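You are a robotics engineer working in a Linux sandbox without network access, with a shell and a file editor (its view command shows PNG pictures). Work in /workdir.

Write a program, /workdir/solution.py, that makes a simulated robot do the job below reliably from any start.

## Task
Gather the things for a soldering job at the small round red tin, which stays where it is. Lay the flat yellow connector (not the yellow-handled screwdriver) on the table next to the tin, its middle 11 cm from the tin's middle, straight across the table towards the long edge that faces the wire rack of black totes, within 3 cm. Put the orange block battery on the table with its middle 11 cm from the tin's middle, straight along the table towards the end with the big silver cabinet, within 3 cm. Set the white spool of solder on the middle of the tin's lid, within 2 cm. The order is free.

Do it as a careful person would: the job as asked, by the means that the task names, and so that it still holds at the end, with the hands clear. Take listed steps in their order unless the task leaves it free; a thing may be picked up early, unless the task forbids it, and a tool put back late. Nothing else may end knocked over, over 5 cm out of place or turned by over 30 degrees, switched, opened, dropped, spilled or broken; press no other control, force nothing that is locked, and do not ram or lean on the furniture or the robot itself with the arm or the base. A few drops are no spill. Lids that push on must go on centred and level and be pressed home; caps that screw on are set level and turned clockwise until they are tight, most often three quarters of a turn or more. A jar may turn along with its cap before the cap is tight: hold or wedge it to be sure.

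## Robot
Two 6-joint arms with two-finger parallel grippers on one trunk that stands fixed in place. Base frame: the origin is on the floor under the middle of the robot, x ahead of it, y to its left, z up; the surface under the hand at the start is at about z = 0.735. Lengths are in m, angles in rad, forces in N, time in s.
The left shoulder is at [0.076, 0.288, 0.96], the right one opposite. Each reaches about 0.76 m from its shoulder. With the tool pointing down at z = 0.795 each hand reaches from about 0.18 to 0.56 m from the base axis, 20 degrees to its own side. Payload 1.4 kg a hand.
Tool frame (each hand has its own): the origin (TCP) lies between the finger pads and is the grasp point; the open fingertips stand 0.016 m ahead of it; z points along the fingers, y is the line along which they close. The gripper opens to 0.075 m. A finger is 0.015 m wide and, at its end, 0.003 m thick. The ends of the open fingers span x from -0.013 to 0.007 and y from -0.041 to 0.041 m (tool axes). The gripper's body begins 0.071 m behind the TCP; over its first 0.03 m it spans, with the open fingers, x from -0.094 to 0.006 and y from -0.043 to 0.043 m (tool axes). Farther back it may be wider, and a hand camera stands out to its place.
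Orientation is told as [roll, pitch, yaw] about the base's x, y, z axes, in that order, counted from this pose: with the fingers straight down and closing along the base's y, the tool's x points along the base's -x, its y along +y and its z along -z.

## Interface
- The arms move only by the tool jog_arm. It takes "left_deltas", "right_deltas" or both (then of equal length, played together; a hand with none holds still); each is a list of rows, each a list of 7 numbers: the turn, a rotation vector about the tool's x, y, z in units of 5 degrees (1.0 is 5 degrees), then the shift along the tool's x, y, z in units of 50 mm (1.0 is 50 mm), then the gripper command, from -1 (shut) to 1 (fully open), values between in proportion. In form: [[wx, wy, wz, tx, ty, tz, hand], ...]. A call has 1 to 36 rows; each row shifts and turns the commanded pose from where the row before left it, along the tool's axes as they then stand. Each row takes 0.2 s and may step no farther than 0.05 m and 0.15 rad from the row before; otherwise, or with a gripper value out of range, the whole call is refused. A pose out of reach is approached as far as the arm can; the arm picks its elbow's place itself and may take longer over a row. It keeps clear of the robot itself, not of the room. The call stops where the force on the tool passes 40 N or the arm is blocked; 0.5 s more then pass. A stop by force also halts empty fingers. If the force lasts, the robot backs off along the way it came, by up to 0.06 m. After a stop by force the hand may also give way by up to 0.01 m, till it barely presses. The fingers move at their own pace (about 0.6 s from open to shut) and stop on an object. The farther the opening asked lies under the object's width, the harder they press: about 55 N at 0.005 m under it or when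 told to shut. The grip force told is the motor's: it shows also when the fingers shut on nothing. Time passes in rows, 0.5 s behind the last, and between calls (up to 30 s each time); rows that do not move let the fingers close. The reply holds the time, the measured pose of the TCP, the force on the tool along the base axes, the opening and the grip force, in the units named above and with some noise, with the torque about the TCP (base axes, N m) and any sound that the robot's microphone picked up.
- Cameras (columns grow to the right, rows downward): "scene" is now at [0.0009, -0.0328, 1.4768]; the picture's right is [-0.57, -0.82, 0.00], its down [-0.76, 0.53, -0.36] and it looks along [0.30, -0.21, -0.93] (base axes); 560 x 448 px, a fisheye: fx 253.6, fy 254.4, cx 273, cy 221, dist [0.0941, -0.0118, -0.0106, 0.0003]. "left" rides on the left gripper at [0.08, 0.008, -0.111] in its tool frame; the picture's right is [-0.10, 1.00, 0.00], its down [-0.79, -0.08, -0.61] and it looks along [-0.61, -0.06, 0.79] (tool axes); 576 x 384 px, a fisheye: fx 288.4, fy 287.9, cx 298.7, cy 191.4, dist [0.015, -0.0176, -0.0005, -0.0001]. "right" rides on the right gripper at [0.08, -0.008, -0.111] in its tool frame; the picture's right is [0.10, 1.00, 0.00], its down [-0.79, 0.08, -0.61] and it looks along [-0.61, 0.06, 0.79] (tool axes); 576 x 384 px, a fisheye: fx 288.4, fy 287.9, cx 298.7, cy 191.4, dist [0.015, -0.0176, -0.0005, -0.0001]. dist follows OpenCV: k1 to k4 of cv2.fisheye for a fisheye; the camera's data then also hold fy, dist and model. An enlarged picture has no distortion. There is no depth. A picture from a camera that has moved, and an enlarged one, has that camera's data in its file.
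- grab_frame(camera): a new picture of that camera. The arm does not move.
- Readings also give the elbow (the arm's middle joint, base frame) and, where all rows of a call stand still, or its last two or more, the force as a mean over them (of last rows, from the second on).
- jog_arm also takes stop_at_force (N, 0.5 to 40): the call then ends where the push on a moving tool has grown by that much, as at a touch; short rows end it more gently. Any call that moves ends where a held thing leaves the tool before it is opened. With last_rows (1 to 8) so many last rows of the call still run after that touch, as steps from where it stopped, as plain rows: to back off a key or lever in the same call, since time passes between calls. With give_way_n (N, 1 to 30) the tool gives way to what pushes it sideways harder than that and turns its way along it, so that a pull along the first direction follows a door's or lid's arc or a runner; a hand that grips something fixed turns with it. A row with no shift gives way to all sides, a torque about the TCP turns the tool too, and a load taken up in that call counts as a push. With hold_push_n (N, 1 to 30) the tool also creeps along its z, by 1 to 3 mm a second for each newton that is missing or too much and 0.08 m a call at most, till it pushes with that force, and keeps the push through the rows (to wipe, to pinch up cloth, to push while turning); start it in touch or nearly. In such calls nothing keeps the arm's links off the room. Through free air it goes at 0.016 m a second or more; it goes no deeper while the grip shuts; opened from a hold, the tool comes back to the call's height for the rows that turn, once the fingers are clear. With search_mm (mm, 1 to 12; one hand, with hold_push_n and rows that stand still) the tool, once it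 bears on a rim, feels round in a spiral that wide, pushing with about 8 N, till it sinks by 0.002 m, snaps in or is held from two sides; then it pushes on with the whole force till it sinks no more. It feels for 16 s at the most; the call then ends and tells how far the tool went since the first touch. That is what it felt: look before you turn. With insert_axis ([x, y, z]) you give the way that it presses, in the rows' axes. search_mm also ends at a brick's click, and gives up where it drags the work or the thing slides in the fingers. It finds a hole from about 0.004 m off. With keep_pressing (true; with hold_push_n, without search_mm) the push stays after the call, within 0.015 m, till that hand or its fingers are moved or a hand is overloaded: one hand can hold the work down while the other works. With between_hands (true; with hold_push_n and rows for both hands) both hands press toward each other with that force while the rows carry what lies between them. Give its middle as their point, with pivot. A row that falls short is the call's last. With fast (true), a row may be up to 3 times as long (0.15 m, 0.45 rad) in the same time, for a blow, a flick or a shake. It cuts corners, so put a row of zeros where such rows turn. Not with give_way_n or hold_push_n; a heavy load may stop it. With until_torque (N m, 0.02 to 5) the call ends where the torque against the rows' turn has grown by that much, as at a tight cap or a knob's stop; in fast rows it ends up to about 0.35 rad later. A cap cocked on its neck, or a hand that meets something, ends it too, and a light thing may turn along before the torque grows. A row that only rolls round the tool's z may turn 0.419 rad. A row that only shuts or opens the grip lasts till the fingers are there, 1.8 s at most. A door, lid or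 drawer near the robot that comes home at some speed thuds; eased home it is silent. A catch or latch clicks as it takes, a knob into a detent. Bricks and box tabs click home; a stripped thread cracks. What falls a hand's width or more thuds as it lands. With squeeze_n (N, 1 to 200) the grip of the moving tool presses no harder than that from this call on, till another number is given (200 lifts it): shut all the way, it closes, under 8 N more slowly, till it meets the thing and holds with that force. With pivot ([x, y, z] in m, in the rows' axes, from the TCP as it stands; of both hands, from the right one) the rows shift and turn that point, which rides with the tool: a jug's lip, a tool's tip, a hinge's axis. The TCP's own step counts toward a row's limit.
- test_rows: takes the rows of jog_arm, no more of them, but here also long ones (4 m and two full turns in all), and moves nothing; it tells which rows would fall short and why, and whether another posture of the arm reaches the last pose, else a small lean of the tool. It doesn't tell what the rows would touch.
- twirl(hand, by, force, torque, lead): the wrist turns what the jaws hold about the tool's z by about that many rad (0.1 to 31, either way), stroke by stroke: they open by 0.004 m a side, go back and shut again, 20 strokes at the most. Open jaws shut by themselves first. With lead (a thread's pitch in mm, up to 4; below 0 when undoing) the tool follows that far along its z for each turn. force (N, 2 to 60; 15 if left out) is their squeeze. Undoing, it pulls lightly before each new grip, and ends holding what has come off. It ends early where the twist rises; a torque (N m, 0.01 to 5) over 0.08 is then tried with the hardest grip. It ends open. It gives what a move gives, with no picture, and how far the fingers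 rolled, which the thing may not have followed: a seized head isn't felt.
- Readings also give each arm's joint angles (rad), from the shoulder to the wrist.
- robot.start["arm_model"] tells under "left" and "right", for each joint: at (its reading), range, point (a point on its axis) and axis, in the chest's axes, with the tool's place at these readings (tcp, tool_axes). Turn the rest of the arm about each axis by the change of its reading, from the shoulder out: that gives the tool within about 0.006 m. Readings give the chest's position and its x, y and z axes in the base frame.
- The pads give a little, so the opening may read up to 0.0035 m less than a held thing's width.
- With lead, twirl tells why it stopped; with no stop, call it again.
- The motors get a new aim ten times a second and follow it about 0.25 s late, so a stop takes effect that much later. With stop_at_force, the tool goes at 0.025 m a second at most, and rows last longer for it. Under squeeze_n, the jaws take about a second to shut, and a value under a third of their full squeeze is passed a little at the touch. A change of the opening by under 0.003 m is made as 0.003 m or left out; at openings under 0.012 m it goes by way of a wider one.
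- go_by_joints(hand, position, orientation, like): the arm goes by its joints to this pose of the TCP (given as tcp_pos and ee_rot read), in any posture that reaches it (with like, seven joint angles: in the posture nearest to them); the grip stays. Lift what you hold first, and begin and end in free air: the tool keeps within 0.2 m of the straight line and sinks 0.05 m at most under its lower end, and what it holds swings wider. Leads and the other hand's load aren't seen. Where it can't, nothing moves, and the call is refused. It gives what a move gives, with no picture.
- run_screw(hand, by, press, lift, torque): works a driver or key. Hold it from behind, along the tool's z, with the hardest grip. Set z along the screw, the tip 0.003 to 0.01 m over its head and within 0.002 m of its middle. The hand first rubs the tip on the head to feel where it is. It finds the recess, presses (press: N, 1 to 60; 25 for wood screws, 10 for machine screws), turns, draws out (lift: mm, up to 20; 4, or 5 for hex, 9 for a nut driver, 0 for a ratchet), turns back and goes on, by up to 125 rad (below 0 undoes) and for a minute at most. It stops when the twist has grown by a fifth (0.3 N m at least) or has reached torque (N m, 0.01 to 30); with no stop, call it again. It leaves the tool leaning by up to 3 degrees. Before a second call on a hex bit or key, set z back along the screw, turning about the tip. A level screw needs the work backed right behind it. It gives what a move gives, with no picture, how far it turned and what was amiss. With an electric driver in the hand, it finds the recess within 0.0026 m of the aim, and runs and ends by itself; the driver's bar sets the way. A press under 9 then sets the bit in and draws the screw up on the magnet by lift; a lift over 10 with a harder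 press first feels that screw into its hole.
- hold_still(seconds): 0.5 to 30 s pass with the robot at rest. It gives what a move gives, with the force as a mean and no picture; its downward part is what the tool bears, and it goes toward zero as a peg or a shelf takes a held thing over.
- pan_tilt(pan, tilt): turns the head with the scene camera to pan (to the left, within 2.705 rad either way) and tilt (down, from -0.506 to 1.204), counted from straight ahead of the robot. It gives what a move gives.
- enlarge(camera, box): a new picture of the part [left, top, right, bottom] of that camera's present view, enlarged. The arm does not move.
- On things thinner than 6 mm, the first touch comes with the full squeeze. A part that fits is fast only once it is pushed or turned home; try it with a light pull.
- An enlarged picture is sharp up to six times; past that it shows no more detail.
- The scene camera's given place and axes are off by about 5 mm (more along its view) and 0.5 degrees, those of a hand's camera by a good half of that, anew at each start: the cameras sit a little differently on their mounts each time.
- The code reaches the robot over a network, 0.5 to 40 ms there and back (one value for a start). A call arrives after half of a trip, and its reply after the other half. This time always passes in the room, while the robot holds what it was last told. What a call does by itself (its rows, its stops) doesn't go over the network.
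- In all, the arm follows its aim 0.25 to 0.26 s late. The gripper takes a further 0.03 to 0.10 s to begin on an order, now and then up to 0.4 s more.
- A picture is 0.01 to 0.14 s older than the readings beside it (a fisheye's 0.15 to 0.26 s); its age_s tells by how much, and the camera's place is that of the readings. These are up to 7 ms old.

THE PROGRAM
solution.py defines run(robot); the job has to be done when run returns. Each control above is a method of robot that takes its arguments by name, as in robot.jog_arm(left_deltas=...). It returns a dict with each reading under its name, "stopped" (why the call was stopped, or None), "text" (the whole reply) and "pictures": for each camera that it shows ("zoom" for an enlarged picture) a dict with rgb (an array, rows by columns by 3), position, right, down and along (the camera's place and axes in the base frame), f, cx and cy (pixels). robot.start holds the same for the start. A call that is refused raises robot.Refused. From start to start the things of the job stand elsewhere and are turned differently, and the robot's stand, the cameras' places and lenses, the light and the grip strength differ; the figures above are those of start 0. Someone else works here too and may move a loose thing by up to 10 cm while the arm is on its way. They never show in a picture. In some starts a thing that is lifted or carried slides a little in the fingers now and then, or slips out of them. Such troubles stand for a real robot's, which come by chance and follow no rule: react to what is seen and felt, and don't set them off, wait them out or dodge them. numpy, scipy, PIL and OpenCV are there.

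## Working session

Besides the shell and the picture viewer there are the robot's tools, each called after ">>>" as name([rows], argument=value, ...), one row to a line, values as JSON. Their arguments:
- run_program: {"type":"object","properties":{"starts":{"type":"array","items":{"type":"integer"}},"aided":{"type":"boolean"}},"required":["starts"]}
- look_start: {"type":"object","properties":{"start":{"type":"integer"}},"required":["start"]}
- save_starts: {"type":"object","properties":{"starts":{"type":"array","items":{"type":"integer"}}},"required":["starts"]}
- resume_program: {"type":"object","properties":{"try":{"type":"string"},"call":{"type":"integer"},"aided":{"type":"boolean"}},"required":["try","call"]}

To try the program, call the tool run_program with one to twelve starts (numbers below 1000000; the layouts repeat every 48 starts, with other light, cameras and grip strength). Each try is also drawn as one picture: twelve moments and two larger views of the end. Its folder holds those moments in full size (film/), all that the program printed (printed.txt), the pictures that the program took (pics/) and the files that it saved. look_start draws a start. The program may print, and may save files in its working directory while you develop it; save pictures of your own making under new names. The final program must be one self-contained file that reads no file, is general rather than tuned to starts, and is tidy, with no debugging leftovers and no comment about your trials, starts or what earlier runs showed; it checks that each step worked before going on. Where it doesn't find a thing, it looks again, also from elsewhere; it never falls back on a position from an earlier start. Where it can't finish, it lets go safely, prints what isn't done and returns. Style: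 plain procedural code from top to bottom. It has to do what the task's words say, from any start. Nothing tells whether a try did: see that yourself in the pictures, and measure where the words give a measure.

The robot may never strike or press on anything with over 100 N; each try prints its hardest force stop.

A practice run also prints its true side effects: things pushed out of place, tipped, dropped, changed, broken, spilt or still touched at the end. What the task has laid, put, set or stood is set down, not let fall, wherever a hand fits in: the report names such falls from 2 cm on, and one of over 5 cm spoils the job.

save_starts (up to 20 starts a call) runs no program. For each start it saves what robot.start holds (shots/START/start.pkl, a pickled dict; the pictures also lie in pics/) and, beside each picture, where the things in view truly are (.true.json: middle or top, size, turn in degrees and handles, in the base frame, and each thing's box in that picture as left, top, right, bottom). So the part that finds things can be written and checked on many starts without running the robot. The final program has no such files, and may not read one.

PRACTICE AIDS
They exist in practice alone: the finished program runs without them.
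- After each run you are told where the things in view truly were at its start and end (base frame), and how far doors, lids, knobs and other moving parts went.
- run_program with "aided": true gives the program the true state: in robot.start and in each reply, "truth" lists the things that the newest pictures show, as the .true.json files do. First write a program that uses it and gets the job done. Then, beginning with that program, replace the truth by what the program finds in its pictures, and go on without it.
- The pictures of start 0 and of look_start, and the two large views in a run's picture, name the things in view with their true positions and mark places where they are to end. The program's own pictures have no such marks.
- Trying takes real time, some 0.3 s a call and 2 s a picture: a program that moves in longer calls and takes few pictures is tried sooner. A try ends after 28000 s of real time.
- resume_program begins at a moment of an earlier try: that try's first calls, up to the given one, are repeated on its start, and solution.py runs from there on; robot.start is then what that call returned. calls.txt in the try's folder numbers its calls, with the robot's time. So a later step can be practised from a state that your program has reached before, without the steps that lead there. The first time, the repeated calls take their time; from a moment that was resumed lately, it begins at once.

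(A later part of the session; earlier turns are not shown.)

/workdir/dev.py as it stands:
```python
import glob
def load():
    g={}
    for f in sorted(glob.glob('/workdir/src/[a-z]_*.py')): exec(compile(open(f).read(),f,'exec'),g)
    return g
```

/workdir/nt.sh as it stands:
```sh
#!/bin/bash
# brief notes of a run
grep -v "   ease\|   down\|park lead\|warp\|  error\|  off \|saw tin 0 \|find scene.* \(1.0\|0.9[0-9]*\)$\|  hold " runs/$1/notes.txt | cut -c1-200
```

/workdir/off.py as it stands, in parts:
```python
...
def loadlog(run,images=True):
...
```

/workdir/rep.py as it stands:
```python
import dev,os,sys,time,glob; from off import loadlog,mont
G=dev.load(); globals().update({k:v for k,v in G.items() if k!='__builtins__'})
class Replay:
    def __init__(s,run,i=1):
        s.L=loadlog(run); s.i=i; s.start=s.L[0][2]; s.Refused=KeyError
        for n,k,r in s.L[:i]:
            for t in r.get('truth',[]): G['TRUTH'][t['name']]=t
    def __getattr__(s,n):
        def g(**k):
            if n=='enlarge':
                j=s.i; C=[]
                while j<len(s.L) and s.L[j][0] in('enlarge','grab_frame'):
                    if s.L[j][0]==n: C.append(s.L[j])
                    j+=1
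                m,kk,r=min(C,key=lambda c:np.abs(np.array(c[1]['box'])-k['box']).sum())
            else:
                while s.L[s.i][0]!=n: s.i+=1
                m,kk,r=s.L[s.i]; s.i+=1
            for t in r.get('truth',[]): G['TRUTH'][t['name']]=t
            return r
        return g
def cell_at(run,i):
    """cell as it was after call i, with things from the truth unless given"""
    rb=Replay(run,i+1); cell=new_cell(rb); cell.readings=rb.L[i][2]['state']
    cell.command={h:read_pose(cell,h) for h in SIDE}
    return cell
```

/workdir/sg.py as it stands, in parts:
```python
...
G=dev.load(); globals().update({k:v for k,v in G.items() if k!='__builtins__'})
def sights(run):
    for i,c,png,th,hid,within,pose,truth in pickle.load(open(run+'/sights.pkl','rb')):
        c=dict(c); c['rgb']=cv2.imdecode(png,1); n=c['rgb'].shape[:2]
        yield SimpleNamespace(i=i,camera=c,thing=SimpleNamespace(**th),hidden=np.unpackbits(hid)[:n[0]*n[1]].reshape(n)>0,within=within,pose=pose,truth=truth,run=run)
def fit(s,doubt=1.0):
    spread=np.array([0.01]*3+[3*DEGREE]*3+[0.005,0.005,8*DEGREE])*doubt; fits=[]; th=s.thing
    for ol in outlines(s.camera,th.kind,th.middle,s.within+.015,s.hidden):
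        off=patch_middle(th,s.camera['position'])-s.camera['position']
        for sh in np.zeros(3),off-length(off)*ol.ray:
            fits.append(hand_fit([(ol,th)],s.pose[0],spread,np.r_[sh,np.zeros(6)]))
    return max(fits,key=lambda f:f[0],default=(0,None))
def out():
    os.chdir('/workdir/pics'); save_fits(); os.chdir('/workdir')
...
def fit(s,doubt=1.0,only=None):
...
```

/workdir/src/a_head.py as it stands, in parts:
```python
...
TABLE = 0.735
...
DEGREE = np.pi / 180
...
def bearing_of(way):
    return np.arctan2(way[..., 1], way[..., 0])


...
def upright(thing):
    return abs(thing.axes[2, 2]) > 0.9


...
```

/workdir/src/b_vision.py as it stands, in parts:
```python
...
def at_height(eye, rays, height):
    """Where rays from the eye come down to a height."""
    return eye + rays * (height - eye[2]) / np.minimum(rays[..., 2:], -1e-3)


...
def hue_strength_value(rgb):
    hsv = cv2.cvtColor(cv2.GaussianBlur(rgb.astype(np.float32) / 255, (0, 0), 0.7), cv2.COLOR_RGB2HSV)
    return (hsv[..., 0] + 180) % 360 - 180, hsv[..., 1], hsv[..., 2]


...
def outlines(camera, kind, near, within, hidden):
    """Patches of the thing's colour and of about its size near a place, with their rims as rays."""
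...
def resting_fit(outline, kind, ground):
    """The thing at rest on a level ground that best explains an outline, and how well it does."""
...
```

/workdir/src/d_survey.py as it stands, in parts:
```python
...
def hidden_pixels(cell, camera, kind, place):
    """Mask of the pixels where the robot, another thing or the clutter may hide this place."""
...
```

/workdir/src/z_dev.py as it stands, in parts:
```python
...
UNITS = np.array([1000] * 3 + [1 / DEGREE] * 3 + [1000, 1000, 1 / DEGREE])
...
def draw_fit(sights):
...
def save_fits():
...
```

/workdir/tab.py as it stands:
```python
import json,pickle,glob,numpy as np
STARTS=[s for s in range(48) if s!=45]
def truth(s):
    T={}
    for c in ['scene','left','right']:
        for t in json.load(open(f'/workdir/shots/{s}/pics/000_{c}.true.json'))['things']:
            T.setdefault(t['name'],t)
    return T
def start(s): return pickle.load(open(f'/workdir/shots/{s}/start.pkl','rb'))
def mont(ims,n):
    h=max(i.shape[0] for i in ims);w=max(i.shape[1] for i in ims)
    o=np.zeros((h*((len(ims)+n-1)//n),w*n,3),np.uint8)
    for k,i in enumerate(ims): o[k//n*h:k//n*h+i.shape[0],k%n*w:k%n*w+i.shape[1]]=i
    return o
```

>>> run_program(starts=[30,3,18,0,1,4,6,7], aided=true)

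```text
start 30: the program ran to its end; ended at 391 s after 310 calls; force stops 0; side effects: none; picture: runs/012_start30/film.png
truly, at the start (base frame, m): thermocouple connector middle [0.56, 0.573, 0.746], turned -59.0 degrees; work table top [0.559, 0.346, 0.735], turned -45.0 degrees; block battery middle [0.185, 0.393, 0.759], turned 28.0 degrees; solder spool middle [0.294, 0.13, 0.75], turned 123.0 degrees; flux tin lid middle [0.361, 0.29, 0.788], turned -45.0 degrees; data plug middle [0.206, 0.609, 0.739], turned -45.0 degrees; usb cable middle [0.096, 0.626, 0.737]; laptop lid middle [-0.042, 0.689, 0.871], turned to 107.0 degrees (shut 0.0, open 135.0); laptop middle [0.074, 0.793, 0.744], turned -48.0 degrees; usb plug middle [0.387, 0.614, 0.738], turned -35.0 degrees; power adapter middle [0.391, 0.536, 0.749], turned 105.0 degrees; flux tin middle [0.361, 0.29, 0.763], turned -45.0 degrees; blower rotor middle [-0.153, 0.542, 1.144], turned to 0.0 degrees (shut 0.0, open 360.0); stepper motor middle [0.484, 0.477, 0.764], turned -35.0 degrees; usb plug middle [-0.126, 0.785, 0.738], turned 125.0 degrees; motor connector middle [0.593, 0.22, 0.745], turned -45.0 degrees
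truly, at the end (base frame, m): thermocouple connector middle [0.447, 0.369, 0.746], turned -70.0 degrees; work table top [0.559, 0.346, 0.735], turned -45.0 degrees; block battery middle [0.185, 0.393, 0.759], turned 28.0 degrees; solder spool middle [0.362, 0.29, 0.81], turned 121.0 degrees; flux tin lid middle [0.361, 0.29, 0.788], turned -45.0 degrees
truly, parts that move: laptop lid turns from 0 (shut) to 135 (open) degrees: 107 at the start, 107 to 107 on the way, 107 at the end; blower rotor turns from 0 (shut) to 360 (open) degrees: 0 at the start, 0 to 0 on the way, 0 at the end
Setback: the battery is not where it was.
Setback: the battery is not where it was.
Setback: the battery is not where it was.
Setback: the battery is not where it was.
Stopped: there is no safe way to move the battery.
Not done: battery.

start 3: the program ran to its end; ended at 296 s after 222 calls; force stops 0; side effects: none; picture: runs/012_start3/film.png
truly, at the start (base frame, m): thermocouple connector middle [0.731, 0.093, 0.746], turned -104.0 degrees; work table top [0.59, -0.1, 0.735], turned -90.0 degrees; block battery middle [0.369, 0.072, 0.759], turned -110.0 degrees; solder spool middle [0.276, -0.076, 0.75], turned -142.0 degrees; flux tin lid middle [0.41, 0.0, 0.788], turned -90.0 degrees; flux tin middle [0.41, 0.0, 0.763], turned -90.0 degrees; rubber grommet middle [0.379, 0.375, 0.738], turned -90.0 degrees; data plug middle [0.526, 0.335, 0.739], turned -90.0 degrees; motor connector middle [0.525, -0.214, 0.745], turned -90.0 degrees; power adapter middle [0.606, 0.152, 0.749], turned 60.0 degrees; splice connector middle [0.325, 0.42, 0.74], turned -70.0 degrees; usb cable middle [0.461, 0.425, 0.737]; stepper motor middle [0.63, 0.045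, 0.764], turned -80.0 degrees; usb plug middle [0.658, 0.21, 0.738], turned -80.0 degrees; laptop lid middle [0.408, 0.567, 0.871], turned to 107.0 degrees (shut 0.0, open 135.0); screwdriver middle [0.639, -0.303, 0.747], turned -160.0 degrees
truly, at the end (base frame, m): thermocouple connector middle [0.521, 0.0, 0.746], turned -169.0 degrees; work table top [0.59, -0.1, 0.735], turned -90.0 degrees; block battery middle [0.412, -0.111, 0.759], turned -111.0 degrees; solder spool middle [0.415, 0.003, 0.81], turned -140.0 degrees; flux tin lid middle [0.41, 0.0, 0.788], turned -90.0 degrees
truly, parts that move: laptop lid turns from 0 (shut) to 135 (open) degrees: 107 at the start, 107 to 107 on the way, 107 at the end; blower rotor turns from 0 (shut) to 360 (open) degrees: 0 at the start, 0 to 0 on the way, 0 at the end; carton lid turns from 0 (shut) to 150 (open) degrees: -0 at the start, -0 to -0 on the way, -0 at the end
The connector, the battery and the spool are in place.

start 18: the program ran to its end; ended at 357 s after 264 calls; force stops 0; side effects: stand was pushed out of place; blue splice was pushed out of place; picture: runs/012_start18/film.png
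truly, at the start (base frame, m): thermocouple connector middle [0.752, 0.095, 0.746], turned -104.0 degrees; work table top [0.59, -0.1, 0.735], turned -90.0 degrees; block battery middle [0.47, 0.123, 0.759], turned -94.0 degrees; solder spool middle [0.192, -0.049, 0.75], turned -87.0 degrees; flux tin lid middle [0.41, 0.0, 0.788], turned -90.0 degrees; laptop lid middle [0.408, 0.567, 0.871], turned to 107.0 degrees (shut 0.0, open 135.0); blower stand middle [0.187, 0.589, 0.948], turned -90.0 degrees; flux tin middle [0.41, 0.0, 0.763], turned -90.0 degrees; blower lead middle [0.097, 0.667, 1.007]; motor connector middle [0.525, -0.214, 0.745], turned -90.0 degrees; splice connector middle [0.325, 0.42, 0.74], turned -70.0 degrees; inline regulator middle [0.097, 0.667, 0.863], turned -90.0 degrees; rubber grommet middle [0.379, 0.375, 0.738], turned -90.0 degrees; usb cable middle [0.461, 0.425, 0.737]; regulator lead middle [0.097, 0.667, 0.75]; usb plug middle [0.416, 0.694, 0.738], turned 80.0 degrees
truly, at the end (base frame, m): thermocouple connector middle [0.529, -0.003, 0.746], turned -149.0 degrees; work table top [0.59, -0.1, 0.735], turned -90.0 degrees; block battery middle [0.411, -0.11, 0.759], turned -110.0 degrees; solder spool middle [0.405, -0.006, 0.81], turned -46.0 degrees; flux tin lid middle [0.41, 0.0, 0.788], turned -90.0 degrees
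truly, parts that move: laptop lid turns from 0 (shut) to 135 (open) degrees: 107 at the start, 106.9 to 107 on the way, 106.9 at the end; carton lid turns from 0 (shut) to 150 (open) degrees: -0 at the start, -0 to -0 on the way, -0 at the end; blower rotor turns from 0 (shut) to 360 (open) degrees: -0.9 at the start, -0.9 to -0.9 on the way, -0.9 at the end
Setback: stopped in row 4 (right hand): the held thing left the tool; the commanded pose is now the measured one.
The connector, the battery and the spool are in place.

start 0: the program ran to its end; ended at 294 s after 212 calls; force stops 0; side effects: none; picture: runs/012_start0/film.png
truly, at the start (base frame, m): thermocouple connector middle [0.714, -0.005, 0.746], turned -104.0 degrees; work table top [0.59, -0.2, 0.735], turned -90.0 degrees; block battery middle [0.45, -0.018, 0.759], turned 42.0 degrees; solder spool middle [0.308, -0.093, 0.75], turned -155.0 degrees; flux tin lid middle [0.41, -0.1, 0.788], turned -90.0 degrees; flux tin middle [0.41, -0.1, 0.763], turned -90.0 degrees; rubber grommet middle [0.379, 0.275, 0.738], turned -90.0 degrees; motor connector middle [0.525, -0.314, 0.745], turned -90.0 degrees; splice connector middle [0.325, 0.32, 0.74], turned -70.0 degrees; data plug middle [0.526, 0.235, 0.739], turned -90.0 degrees; usb cable middle [0.461, 0.325, 0.737]; power adapter middle [0.606, 0.052, 0.749], turned 60.0 degrees; stepper motor middle [0.63, -0.055, 0.764], turned -80.0 degrees; usb plug middle [0.658, 0.11, 0.738], turned -80.0 degrees; laptop lid middle [0.408, 0.467, 0.871], turned to 107.0 degrees (shut 0.0, open 135.0); blower rotor middle [0.225, 0.442, 1.144], turned to 0.0 degrees (shut 0.0, open 360.0)
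truly, at the end (base frame, m): thermocouple connector middle [0.523, -0.108, 0.746], turned -170.0 degrees; work table top [0.59, -0.2, 0.735], turned -90.0 degrees; block battery middle [0.409, -0.21, 0.759], turned 40.0 degrees; solder spool middle [0.415, -0.099, 0.81], turned -156.0 degrees; flux tin lid middle [0.41, -0.1, 0.788], turned -90.0 degrees
truly, parts that move: laptop lid turns from 0 (shut) to 135 (open) degrees: 107 at the start, 107 to 107 on the way, 107 at the end; blower rotor turns from 0 (shut) to 360 (open) degrees: 0 at the start, 0 to 0 on the way, 0 at the end; carton lid turns from 0 (shut) to 150 (open) degrees: -0 at the start, -0 to -0 on the way, -0 at the end
The connector, the battery and the spool are in place.

start 1: the program ran to its end; ended at 1047 s after 778 calls; force stops 0; side effects: none; picture: runs/012_start1/film.png
truly, at the start (base frame, m): thermocouple connector middle [0.747, 0.046, 0.746], turned -104.0 degrees; work table top [0.59, -0.15, 0.735], turned -90.0 degrees; block battery middle [0.418, 0.155, 0.759], turned -173.0 degrees; solder spool middle [0.244, -0.012, 0.75], turned 142.0 degrees; flux tin lid middle [0.41, -0.05, 0.788], turned -90.0 degrees; rubber grommet middle [0.379, 0.325, 0.738], turned -90.0 degrees; flux tin middle [0.41, -0.05, 0.763], turned -90.0 degrees; splice connector middle [0.325, 0.37, 0.74], turned -70.0 degrees; data plug middle [0.526, 0.285, 0.739], turned -90.0 degrees; usb cable middle [0.461, 0.375, 0.737]; power adapter middle [0.606, 0.102, 0.749], turned 60.0 degrees; blower rotor middle [0.225, 0.492, 1.144], turned to 0.0 degrees (shut 0.0, open 360.0); laptop lid middle [0.408, 0.517, 0.871], turned to 107.0 degrees (shut 0.0, open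 135.0); stepper motor middle [0.63, -0.005, 0.764], turned -80.0 degrees; usb plug middle [0.658, 0.16, 0.738], turned -80.0 degrees; motor connector middle [0.525, -0.264, 0.745], turned -90.0 degrees
truly, at the end (base frame, m): thermocouple connector middle [0.747, 0.046, 0.746], turned -104.0 degrees; work table top [0.59, -0.15, 0.735], turned -90.0 degrees; block battery middle [0.416, -0.157, 0.759], turned -160.0 degrees; solder spool middle [0.409, -0.049, 0.81], turned -151.0 degrees; flux tin lid middle [0.41, -0.05, 0.788], turned -90.0 degrees
truly, parts that move: blower rotor turns from 0 (shut) to 360 (open) degrees: 0 at the start, 0 to 0 on the way, 0 at the end; laptop lid turns from 0 (shut) to 135 (open) degrees: 107 at the start, 107 to 107 on the way, 107 at the end; carton lid turns from 0 (shut) to 150 (open) degrees: -0 at the start, -0 to -0 on the way, -0 at the end
Setback: the connector is not where it was.
Setback: the connector is not where it was.
Setback: the connector is not where it was.
Setback: the connector is not where it was.
Setback: the connector is not where it was.
Setback: the connector is not where it was.
Setback: the connector is not where it was.
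Setback: the connector is not where it was.
Setback: the connector is not where it was.
Setback: the connector is not where it was.
Setback: the connector is not where it was.
Setback: the connector is not where it was.
Not done: connector.

start 4: the program ran to its end; ended at 529 s after 373 calls; force stops 0; side effects: none; picture: runs/012_start4/film.png
truly, at the start (base frame, m): thermocouple connector middle [0.72, -0.038, 0.746], turned -104.0 degrees; work table top [0.59, -0.2, 0.735], turned -90.0 degrees; block battery middle [0.378, 0.054, 0.759], turned -69.0 degrees; solder spool middle [0.31, -0.133, 0.75], turned -164.0 degrees; flux tin lid middle [0.41, -0.1, 0.788], turned -90.0 degrees; flux tin middle [0.41, -0.1, 0.763], turned -90.0 degrees; rubber grommet middle [0.379, 0.275, 0.738], turned -90.0 degrees; splice connector middle [0.325, 0.32, 0.74], turned -70.0 degrees; motor connector middle [0.525, -0.314, 0.745], turned -90.0 degrees; data plug middle [0.526, 0.235, 0.739], turned -90.0 degrees; usb cable middle [0.461, 0.325, 0.737]; power adapter middle [0.606, 0.052, 0.749], turned 60.0 degrees; laptop lid middle [0.408, 0.467, 0.871], turned to 107.0 degrees (shut 0.0, open 135.0); stepper motor middle [0.63, -0.055, 0.764], turned -80.0 degrees; usb plug middle [0.658, 0.11, 0.738], turned -80.0 degrees; blower rotor middle [0.225, 0.442, 1.144], turned to 0.0 degrees (shut 0.0, open 360.0)
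truly, at the end (base frame, m): thermocouple connector middle [0.519, -0.085, 0.746], turned -16.0 degrees; work table top [0.59, -0.2, 0.735], turned -90.0 degrees; block battery middle [0.414, -0.211, 0.759], turned -70.0 degrees; solder spool middle [0.416, -0.097, 0.81], turned -162.0 degrees; flux tin lid middle [0.41, -0.1, 0.788], turned -90.0 degrees; laptop lid middle [0.408, 0.467, 0.871], turned to 107.0 degrees (shut 0.0, open 135.0)
truly, parts that move: laptop lid turns from 0 (shut) to 135 (open) degrees: 107 at the start, 107 to 107 on the way, 107 at the end; blower rotor turns from 0 (shut) to 360 (open) degrees: 0 at the start, 0 to 0 on the way, 0 at the end; carton lid turns from 0 (shut) to 150 (open) degrees: -0 at the start, -0 to -0 on the way, -0 at the end
Setback: the connector is not where it was.
Setback: the connector is not where it was.
Setback: the connector is not where it was.
Setback: the connector is not where it was.
Setback: the left hand did not follow.
The connector, the battery and the spool are in place.

start 6: the program ran to its end; ended at 836 s after 595 calls; force stops 0; side effects: none; picture: runs/012_start6/film.png
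truly, at the start (base frame, m): thermocouple connector middle [0.713, -0.055, 0.746], turned -104.0 degrees; work table top [0.59, -0.2, 0.735], turned -90.0 degrees; block battery middle [0.372, 0.074, 0.759], turned 117.0 degrees; solder spool middle [0.214, -0.178, 0.75], turned 102.0 degrees; flux tin lid middle [0.41, -0.1, 0.788], turned -90.0 degrees; motor connector middle [0.525, -0.314, 0.745], turned -90.0 degrees; flux tin middle [0.41, -0.1, 0.763], turned -90.0 degrees; rubber grommet middle [0.379, 0.275, 0.738], turned -90.0 degrees; splice connector middle [0.325, 0.32, 0.74], turned -70.0 degrees; data plug middle [0.526, 0.235, 0.739], turned -90.0 degrees; usb cable middle [0.461, 0.325, 0.737]; power adapter middle [0.606, 0.052, 0.749], turned 60.0 degrees; screwdriver middle [0.639, -0.403, 0.747], turned -160.0 degrees; stepper motor middle [0.63, -0.055, 0.764], turned -80.0 degrees; usb plug middle [0.658, 0.11, 0.738], turned -80.0 degrees; laptop lid middle [0.408, 0.467, 0.871], turned to 107.0 degrees (shut 0.0, open 135.0)
truly, at the end (base frame, m): thermocouple connector middle [0.713, -0.055, 0.746], turned -104.0 degrees; work table top [0.59, -0.2, 0.735], turned -90.0 degrees; block battery middle [0.388, -0.215, 0.759], turned 119.0 degrees; solder spool middle [0.379, -0.113, 0.81], turned 42.0 degrees; flux tin lid middle [0.377, -0.115, 0.788], turned -95.0 degrees; laptop lid middle [0.408, 0.467, 0.871], turned to 107.0 degrees (shut 0.0, open 135.0)
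truly, parts that move: laptop lid turns from 0 (shut) to 135 (open) degrees: 107 at the start, 107 to 107 on the way, 107 at the end; carton lid turns from 0 (shut) to 150 (open) degrees: -0 at the start, -0 to -0 on the way, -0 at the end; blower rotor turns from 0 (shut) to 360 (open) degrees: 0 at the start, 0 to 0 on the way, 0 at the end
Setback: the connector is not where it was.
Setback: stopped in row 7 (right hand): the arm was blocked; the commanded pose is now the measured one.
Setback: the right hand did not follow.
Setback: the connector is not where it was.
Setback: the connector is not where it was.
Setback: the connector is not where it was.
Setback: the connector is not where it was.
Setback: there is no room to grip the connector.
Setback: the connector is not where it was.
Setback: the connector is not where it was.
Not done: connector.

start 7: the program ran to its end; ended at 414 s after 303 calls; force stops 0; side effects: none; picture: runs/012_start7/film.png
truly, at the start (base frame, m): thermocouple connector middle [0.491, 0.586, 0.746], turned -59.0 degrees; work table top [0.523, 0.311, 0.735], turned -45.0 degrees; block battery middle [0.235, 0.294, 0.759], turned -79.0 degrees; solder spool middle [0.272, 0.052, 0.75], turned 175.0 degrees; flux tin lid middle [0.325, 0.255, 0.788], turned -45.0 degrees; data plug middle [0.17, 0.573, 0.739], turned -45.0 degrees; usb cable middle [0.061, 0.591, 0.737]; rubber grommet middle [0.038, 0.498, 0.738], turned -45.0 degrees; laptop lid middle [-0.077, 0.654, 0.871], turned to 107.0 degrees (shut 0.0, open 135.0); power adapter middle [0.356, 0.5, 0.749], turned 105.0 degrees; flux tin middle [0.325, 0.255, 0.763], turned -45.0 degrees; usb plug middle [0.351, 0.579, 0.738], turned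 -35.0 degrees; laptop middle [0.038, 0.758, 0.744], turned -48.0 degrees; stepper motor middle [0.449, 0.442, 0.764], turned -35.0 degrees; blower rotor middle [-0.189, 0.507, 1.144], turned to 0.0 degrees (shut 0.0, open 360.0); motor connector middle [0.558, 0.185, 0.745], turned -45.0 degrees
truly, at the end (base frame, m): thermocouple connector middle [0.409, 0.34, 0.746], turned -63.0 degrees; work table top [0.523, 0.311, 0.735], turned -45.0 degrees; block battery middle [0.4, 0.17, 0.759], turned -74.0 degrees; solder spool middle [0.182, 0.065, 0.75], turned 176.0 degrees; flux tin lid middle [0.325, 0.255, 0.788], turned -45.0 degrees
truly, parts that move: laptop lid turns from 0 (shut) to 135 (open) degrees: 107 at the start, 107 to 107 on the way, 107 at the end; blower rotor turns from 0 (shut) to 360 (open) degrees: 0 at the start, 0 to 0 on the way, 0 at the end; carton lid turns from 0 (shut) to 150 (open) degrees: -0 at the start, -0 to -0 on the way, -0 at the end
Setback: the spool is not where it was.
Not done: spool.
```

```bash
cd /workdir; ./nt.sh 012_start30 | grep -A4 "plan battery" | head -24; echo; ./nt.sh 012_start1 | grep -A3 "plan connector\|find scene connector" | tail -22; echo; ./nt.sh 012_start6 | head -48
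```

```text
[113] plan battery left cost 4.9 (place 0.4) [186.6 404.6 775. ] head 28 tilt -33 bank 0 pad [0. 0. 8.] open 56 gaps [15.5  6.4 48.4] spare 206 -> [442.3 217.  775. ] head 60 tilt -33 bank 0
[113] plan spool left cost 1.4 (place 0.3) [294.3 136.8 762.3] head -40 tilt 3 bank 0 pad [0. 0. 5.] open 75 gaps [47.  84.9 97.9] spare 216 -> [361.  297.2 821.3] head -41 tilt 3 bank 0
[116]   saw spool 1.0 [-3.8 -1.2  1.2 -3.3 -2.9 -0.1  0.9  0.4 -0.1]
[117]   saw tin 1.0 [-7.4 -3.5 -1.2 -2.5 -3.7  1.4  0.   0.   0. ]
[117]   both 1.0 [-5.9 -2.1  0.8 -3.1 -3.2  1.5 -0.7  0.5 -1. ]
--
[180] plan battery left cost 4.0 (place 0.7) [186.9 404.6 769. ] head 17 tilt -36 bank 0 pad [0. 0. 2.] open 56 gaps [19.6 10.8 36.2] spare 201 -> [442.5 217.4 769. ] head 60 tilt -36 bank 0
[183]   saw battery 0.64 [-2.  10.2  0.9  1.5 -3.8 -0.9  0.7 -2.5 -2.3]
[184]   saw tin 0.36 [ 3.9  6.3 -4.5  3.  -4.3  1.4  0.   0.   0. ]
[184] plan battery left cost 3.7 (place 0.7) [187.1 402.  779. ] head 14 tilt -33 bank 0 pad [ 0.  0. 12.] open 56 gaps [21.3 18.7 52.4] spare 202 -> [441.8 216.1 779.6] head 60 tilt -30 bank 0
[188]   saw battery 0 False
[189]   saw tin 0.28 [ 2.8  4.1 -1.   0.9 -0.4  1.4  0.   0.   0. ]
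[189] SETBACK the battery is not where it was
[198] find scene battery None 0.62
--
[216] plan battery left cost 5.4 (place 0.5) [186.2 403.9 769. ] head -53 tilt -33 bank 0 pad [0. 0. 2.] open 35 gaps [18.2  9.4 42.4] spare 306 -> [442.1 216.1 769. ] head -90 tilt -33 bank 0
[219]   saw battery 0.32 [ 1.6  4.5 -9.4 -3.8 -0.3 -0.2 -0.5 -2.  -2.4]
[220]   saw tin 0.51 [ 5.5  2.4  2.9 -0.2 -2.   0.8  0.   0.   0. ]
[220] SETBACK the battery is not where it was
[229] find scene battery None 0.62
--
[247] plan battery left cost 5.7 (place 0.4) [186.8 404.9 772. ] head 37 tilt -36 bank 0 pad [0. 0. 5.] open 44 gaps [16.3  5.1 39.2] spare 194 -> [442.5 217.4 772. ] head 60 tilt -36 bank 0
[251]   saw battery 0.43 [-2.8 12.7 -6.6  1.8 -3.9 -1.   0.7 -3.2 -2.7]
[252]   saw tin 0.5 [ 2.   8.7 -4.4  3.3 -3.7  2.2  0.   0.   0. ]

[664] find scene connector None 0.62
[669] find scene connector None 0.62
[674] find scene connector None 0.62
[679] find left connector [ 717.8 -336.7  746. ] yaw 21  err [ -29.2 -382.7] trueyaw -104.0 0.68
[695] plan connector right cost 6.8 (place 0.7) [ 694.5 -342.2  756.1] head -3 tilt 45 bank 0 pad [-16.6   0.    8. ] open 54 gaps [28.7 18.3 31.5] spare 39 -> [508.2 -83.4 756.1] head 66 tilt 45 bank
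[698]   saw connector 0.6 [-5.4 -6.  28.   1.3 -3.2 -1.   1.4  2.5 -1. ]
[698] plan connector right cost 7.7 (place 1.3) [ 701.3 -339.1  756.5] head 12 tilt 42 bank -10 pad [-11.1  -0.    8. ] open 54 gaps [32.1 29.4 38. ] spare 10 -> [513.1 -78.3 756.5] head 92 tilt 42 ba
[701]   saw connector 0.48 [ 2.  -3.9 -3.4 -0.2 -0.4 -0.6 -0.5  1.  -0.2]
[701] SETBACK the connector is not where it was
[712] find scene connector None 0.62
[717] find scene connector None 0.62
[722] find scene connector None 0.62
[727] find left connector [ 717.7 -336.5  746. ] yaw 21  err [ -29.3 -382.5] trueyaw -104.0 0.69
[743] plan connector right cost 6.6 (place 1.2) [ 699.8 -341.8  756.5] head 13 tilt 42 bank -10 pad [-11.1  -0.    8. ] open 54 gaps [29.6 21.7 38. ] spare 28 -> [513.1 -78.3 756.5] head 92 tilt 42 ba
[746]   saw connector 0.68 [12.9 -5.5 13.2  0.4 -5.1 -0.9 -3.2  1.4 -1.7]
[746] plan connector right cost 6.7 (place 1.2) [ 691.1 -341.9  756.1] head 12 tilt 45 bank -10 pad [-16.7  -0.    8. ] open 54 gaps [28.6 20.6 30.5] spare 42 -> [509.7 -83.2 760.3] head 82 tilt 41 ba
[749]   saw connector 0.4 [-11.7  -4.4   8.6   1.5   2.3  -0.5   2.9   1.2  -0.8]
[749] SETBACK the connector is not where it was
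[760] find scene connector None 0.62
[765] find scene connector None 0.62
[770] find scene connector None 0.62
[775] find left connector [ 717.1 -337.4  746. ] yaw 21  err [ -29.9 -383.4] trueyaw -104.0 0.68

[17] rack 0.5 [np.int64(5980), np.int64(0)]
[29] find scene connector [718.2 -61.4 746. ] yaw -14  err [ 5.2 -6.4] trueyaw -104.0 0.87
[41] plan connector right cost 7.3 (place 0.9) [699.6 -59.3 755.7] head 2 tilt 48 bank 10 pad [-11.1   0.    8. ] open 54 gaps [ 8.1 15.9 20.1] spare 5 -> [ 512.6 -120.6  759.6] head 56 tilt 44 bank 1
[41] plan battery right cost 1.2 (place 0.1) [370.5  63.4 766.1] head 38 tilt 21 bank 0 pad [0. 0. 2.] open 56 gaps [78.3 16.3 95.2] spare 100 -> [ 410.9 -222.2  766.1] head 40 tilt 21 bank 0
[44]   saw battery 1.0 [-9.8  8.8  7.9  5.  -3.2  0.7  2.5 -2.2  2.7]
[45]   saw tin 1.0 [-13.   11.8   8.2   5.   -4.   -1.8   0.    0.    0. ]
[45]   both 1.0 [-14.2  10.2   9.    5.2  -3.7  -1.1   0.9  -1.4   0.7]
[45] plan battery right cost 1.2 (place 0.1) [371.1  61.7 765.4] head 38 tilt 27 bank 0 pad [0. 0. 2.] open 56 gaps [74.7 17.3 83.4] spare 99 -> [ 410.5 -222.5  765.4] head 40 tilt 27 bank 0
[48]   saw battery 1.0 [ 3.   0.6 -1.4 -0.3  0.4  0.  -0.8 -0.4 -1.3]
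[49]   saw tin 1.0 [-0.5 -0.3 -1.1 -0.2 -0.9 -0.2  0.   0.   0. ]
[49]   both 1.0 [ 0.7 -0.8 -0.1 -0.1 -0.3 -0.  -0.2 -0.3 -2.3]
[54]   saw battery 1.0 [ 2.2 -1.1 -0.5 -0.2  0.6 -0.1 -0.5  0.2  0.4]
[55]   saw tin 1.0 [ 1.  -2.4 -0.2 -0.  -0.3  0.   0.   0.   0. ]
[55]   both 1.0 [ 1.4 -2.4  0.2 -0.   0.  -0.   0.  -0.2 -0.3]
[59]   saw battery 0.98 [-1.5 -2.6  1.6  0.2 -0.3 -0.5  0.4  0.7  3.6]
[61]   grip 0.0252 56.3
[64]   held at [372.8  60.3 787.1] yaw -54  err [ 1.8 -9.7] trueyaw 132.0 dz 2.1 tilt 5 truetilt 1
[64]   placing 0.09 [ 413.3 -218.4  763.8] head 34 tilt 27 bank 4
[67]   saw tin 1.0 [  7.9 -11.6  -0.5  -2.6  -2.2  -1.3   0.    0.    0. ]
[69]   held at [ 422.3 -230.3  876.1] yaw -60  err [  0.3 -10.3] trueyaw 126.0 dz -0.9 tilt 3 truetilt 1
[69]   placing 0.05 [ 414.  -218.   763.1] head 32 tilt 26 bank 3
[85]   touch [ 6.   2.3 -1.7]
[108] plan connector right cost 7.5 (place 1.0) [699.6 -59.3 755.7] head 2 tilt 48 bank 10 pad [-11.1   0.    8. ] open 54 gaps [ 7.7 15.7 20.1] spare 5 -> [ 515.2 -122.6  759.6] head 66 tilt 44 bank 
[108] plan spool right cost 2.2 (place 0.3) [ 218.  -188.   766.5] head -50 tilt -39 bank 0 pad [0. 0. 8.] open 75 gaps [42.9 19.9 27.5] spare 254 -> [ 415.4 -109.4  825.5] head -59 tilt -39 bank 0
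[111]   saw spool 0.98 [  2.2 -10.2  -8.4  -2.   -6.3   0.5  -0.6   2.2   0.8]
[112]   saw tin 0.93 [ -0.8 -12.4  -6.7  -2.1  -6.8  -2.    0.    0.    0. ]
[112]   both 0.93 [ -0.8 -13.7  -8.4  -1.7  -7.1  -1.8   1.    1.3   0.5]
[112] plan spool right cost 2.4 (place 0.5) [ 218.2 -185.7  766.6] head -50 tilt -30 bank 0 pad [0. 0. 8.] open 75 gaps [29.1 19.8 46. ] spare 248 -> [ 414.8 -108.3  825.6] head -70 tilt -30 bank 0
[115]   saw spool 1.0 [ 1.3  2.5  0.7  0.8 -0.3 -0.2  0.3 -0.5  0. ]
[116]   saw tin 1.0 [ 0.6  1.  -1.2  1.2 -0.9  0.3  0.   0.   0. ]
[116]   both 1.0 [ 1.1  2.6  0.6  0.9 -0.4  0.   0.2 -0.4  0. ]
[121]   saw spool 1.0 [ 0.9  1.8  0.7  0.3  0.  -0.1 -0.1 -0.4  0. ]
[122]   saw tin 1.0 [ 1.1  0.9 -0.4  0.7 -0.3  0.4  0.   0.   0. ]
[122]   both 1.0 [ 0.9  1.8  0.5  0.6 -0.   0.1  0.  -0.2  0.1]
[126]   saw spool 1.0 [ 0.4  1.   2.4  0.1 -0.   0.  -0.1 -0.2 -0.1]
[128]   grip 0.0565 56.2
[131]   held at [ 215.5 -186.9  783.3] yaw 1  err [ 4.5 -8.9] trueyaw 102.0 dz 0.3 tilt 1 truetilt 0
[131]   placing 0.61 [ 415.8 -107.2  825.2] head -71 tilt -30 bank 1
[136]   held at [ 415.5 -113.2  852.1] yaw -21  err [ 5.5 -9.2] trueyaw 82.0 dz -7.9 tilt 1 truetilt 1
[136]   placing 0.4 [ 415.7 -107.5  825.5] head -70 tilt -30 bank 1
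[155]   touch [ 1.8  1.5 -7. ]
[177] plan connector right cost 7.4 (place 0.9) [689.1 -56.6 756.1] head 2 tilt 45 bank 10 pad [-22.2  -0.    8. ] open 54 gaps [ 9.5 14.  27.7] spare 5 -> [ 507.7 -131.6  756.1] head 66 tilt 45 bank 
[180]   saw connector 1.0 [ 4.9  2.6 19.2  2.  -4.9  0.4 -1.2 -0.7  0.2]
[180] plan connector right cost 10.8 (place 1.0) [687.8 -57.3 755.7] head 2 tilt 48 bank 10 pad [-22.2   0.    8. ] open 54 gaps [ 7.6 12.2 20.1] spare 2 -> [ 508.1 -131.2  760.3] head 66 tilt 44 bank
[183]   saw connector 0.98 [-10.2  -2.5   5.    1.2  -0.1  -0.4   2.6   1.1   1.5]
[188]   saw connector 0 False
[188] SETBACK the connector is not where it was
[209] plan connector right cost 8.1 (place 0.9) [688.9 -56.9 756.1] head 2 tilt 45 bank 10 pad [-22.2   0.    8. ] open 54 gaps [ 9.6 14.2 27.7] spare 5 -> [ 507.7 -131.6  756.1] head 66 tilt 45 bank 
```

```bash
cd /workdir && cat > sv.py <<'E'
# python sv.py run:i,i,... : refit and show these sights (raw when nothing is found)
from sg import *
for a in sys.argv[1:]:
    run,ids=a.split(':'); ids=[int(i) for i in ids.split(',')]
    for s in sights('runs/'+run):
        if s.i in ids:
            G['LOG'].append(0); n=len(G['FITS']); r=fit(s); print(len(G['LOG']),run,s.i,s.thing.kind,round(r[0],2),r[1]*UNITS if r[0] else '')
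            if len(G['FITS'])==n:
                draw_fit([(SimpleNamespace(camera=s.camera,hidden=s.hidden,patch=np.ones_like(s.hidden),filled=True,rim=s.camera['along'][None]),s.thing)])
out()
E
python sv.py 012_start30:183,184,188,189,219,220,251,252 012_start6:180,183,188,189 012_start1:698,701,746,749;  ./nt.sh 012_start1 | grep "find.*connector" | head -8;  ./nt.sh 012_start30 | grep "find.*battery" | head -12
```

```text
1 012_start30 183 battery 0.64 [-2.  10.2  0.9  1.5 -3.8 -0.9  0.7 -2.5 -2.3]
2 012_start30 184 tin 0.36 [ 3.9  6.3 -4.5  3.  -4.3  1.4  0.   0.   0. ]
3 012_start30 188 battery 0 
4 012_start30 189 tin 0.21 [ 2.   4.5 -6.2  1.3  0.3  1.6  0.   0.   0. ]
5 012_start30 219 battery 0.32 [ 1.6  4.5 -9.4 -3.8 -0.3 -0.2 -0.5 -2.  -2.4]
6 012_start30 220 tin 0.51 [ 5.5  2.4  2.9 -0.2 -2.   0.8  0.   0.   0. ]
7 012_start30 251 battery 0.43 [-2.8 12.7 -6.6  1.8 -3.9 -1.   0.7 -3.2 -2.7]
8 012_start30 252 tin 0.5 [ 2.   8.7 -4.4  3.3 -3.7  2.2  0.   0.   0. ]
9 012_start6 180 connector 1.0 [ 4.9  2.6 19.2  2.  -4.9  0.4 -1.2 -0.7  0.2]
10 012_start6 183 connector 0.98 [-11.5  -2.8   5.6   1.6  -0.1  -0.4   3.    1.8   1. ]
11 012_start6 188 connector 0 
12 012_start1 698 connector 0.6 [-5.4 -6.  28.   1.3 -3.2 -1.   1.4  2.5 -1. ]
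13 012_start1 701 connector 0.48 [ 1.9 -4.6 -4.3  0.3 -0.6 -0.7 -0.5  1.1 -0.5]
14 012_start1 746 connector 0.68 [12.9 -5.5 13.2  0.4 -5.1 -0.9 -3.2  1.4 -1.7]
15 012_start1 749 connector 0.42 [-14.5  -4.5  10.3   2.    2.4  -1.    3.6   1.8  -0.8]
[28] find scene connector None 0.62
[32] find scene connector None 0.62
[36] find scene connector None 0.62
[40] find left connector [ 718.  -337.3  746. ] yaw 20  err [ -29.  -383.3] trueyaw -104.0 0.68
[74] find scene connector None 0.62
[79] find scene connector None 0.62
[84] find scene connector None 0.62
[89] find left connector [ 717.7 -336.1  746. ] yaw 21  err [ -29.3 -382.1] trueyaw -104.0 0.68
[24] find scene battery None 0.62
[28] find scene battery None 0.62
[95] find scene battery None 0.62
[98] find scene battery None 0.62
[162] find scene battery None 0.62
[165] find scene battery None 0.62
[198] find scene battery None 0.62
[201] find scene battery None 0.62
[229] find scene battery None 0.62
[232] find scene battery None 0.62
[262] find scene battery None 0.62
[265] find scene battery None 0.62
```

View /workdir/pics/fits.jpg

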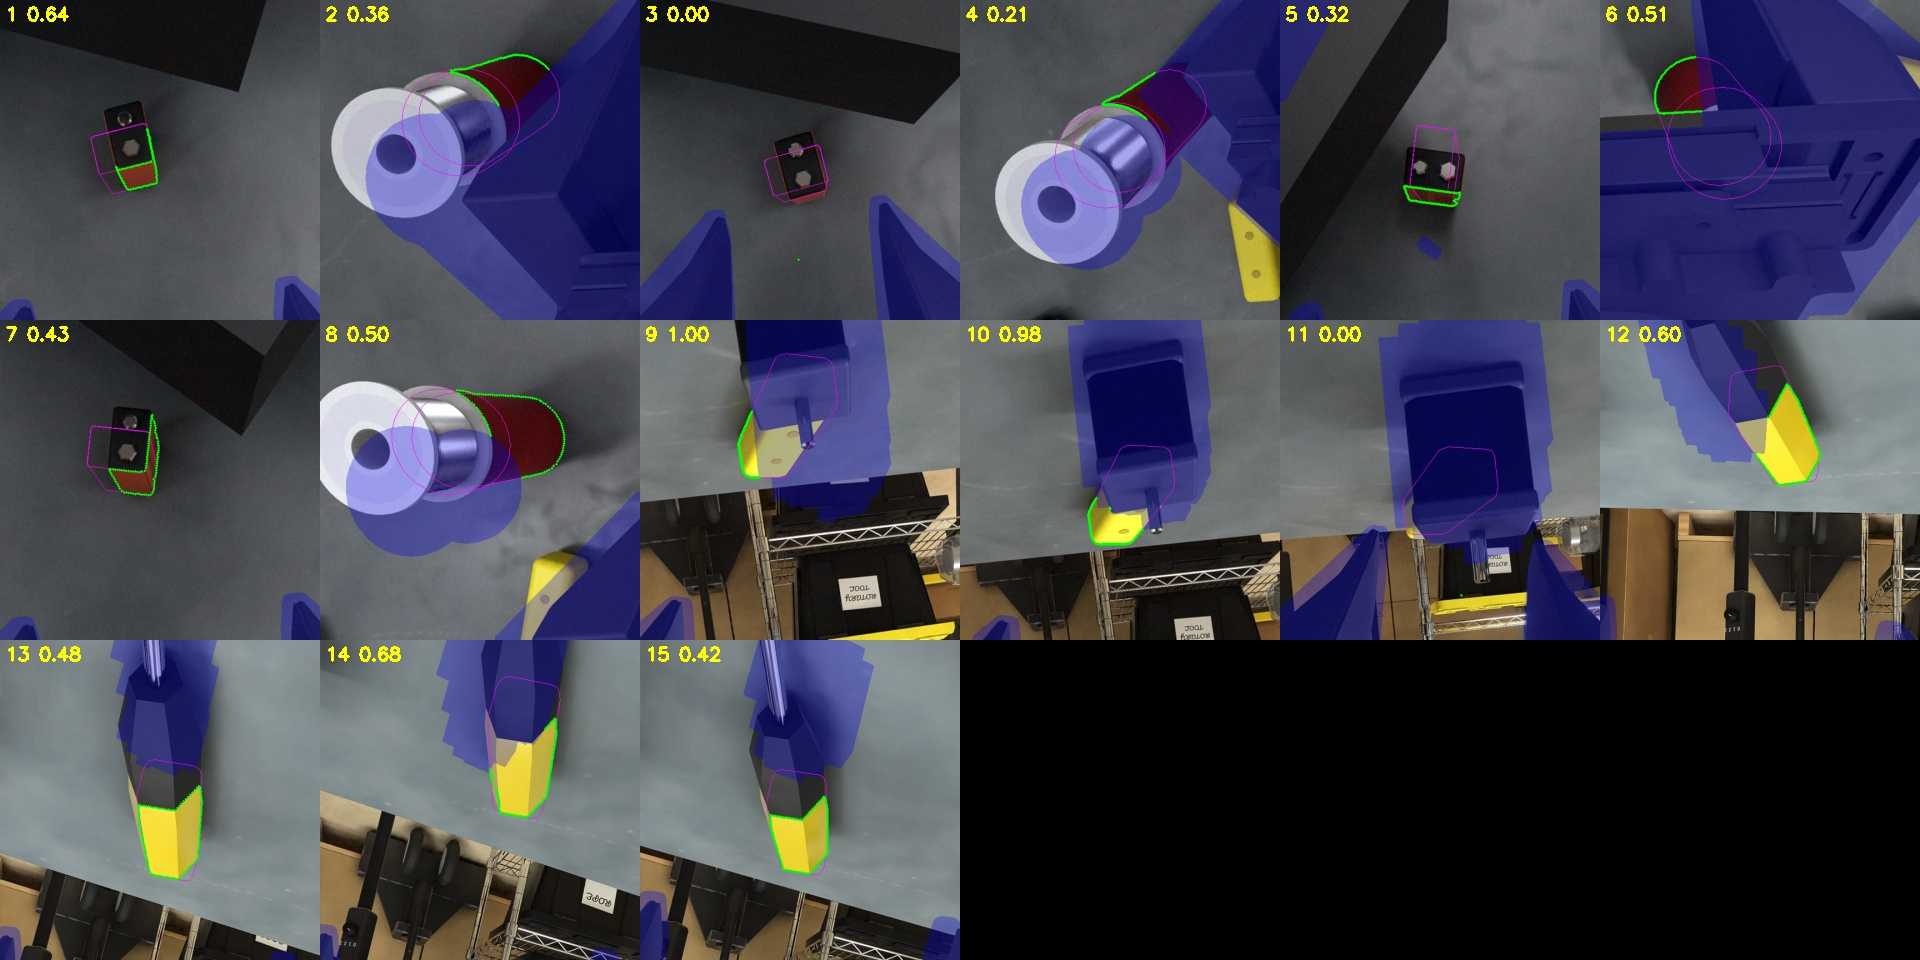

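```bash
cd /workdir && cat > hv.py <<'E'
# head-view close-ups of one kind in the first full survey of runs: python hv.py kind run...
from rep import *
import tab,sys
def closeups(run,kind):
    L=loadlog(run); g=[i for i,(n,k,r) in enumerate(L) if n=='pan_tilt' and k['tilt']<.5][-1]
    T=tab.truth(int(run.split('start')[1])%48); c=np.array(T[G['NAME'][kind]]['centre']); cell=cell_at(run,g+2)
    for i in range(g+2,g+32):
        n,k,r=L[i]
        if n=='jog_arm': break
        if n=='enlarge' and k['box'][2]-k['box'][0]<100:
            p=r['pictures']['zoom']; m=at_height(p['position'],p['along'],c[2])
            yield i,cell,p,m,c
if __name__=='__main__':
  kind=sys.argv[1]
  for run in sys.argv[2:]:
    for i,cell,p,m,c in closeups('runs/'+run,kind):
        for ol in outlines(p,kind,m,.05,hidden_pixels(cell,p,kind,m)):
            sc,th=resting_fit(ol,kind,TABLE)
            if th: 
                G['LOG'].append(0); draw_fit([(ol,th)]); h,s,v=hue_strength_value(p['rgb'])
                print(len(G['LOG']),run,i,round(sc,2),(th.middle-c)[:2]*1000,round(bearing_of(th.axes[:,0])/DEGREE),upright(th),'hue %.1f sat %.2f'%(np.median(h[ol.patch]),np.median(s[ol.patch])))
  os.chdir('pics'); save_fits()
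E
python hv.py connector 012_start1 012_start4 012_start6 012_start0 012_start18 011_start14; cp pics/fits.jpg pics/a.jpg; python hv.py battery 012_start30 011_start30; python -c "
import cv2,numpy as np
cv2.imwrite('pics/a.jpg',np.vstack([cv2.imread('pics/a.jpg'),cv2.imread('pics/fits.jpg')]))"
```

```text
(no output)
```

View /workdir/pics/a.jpg

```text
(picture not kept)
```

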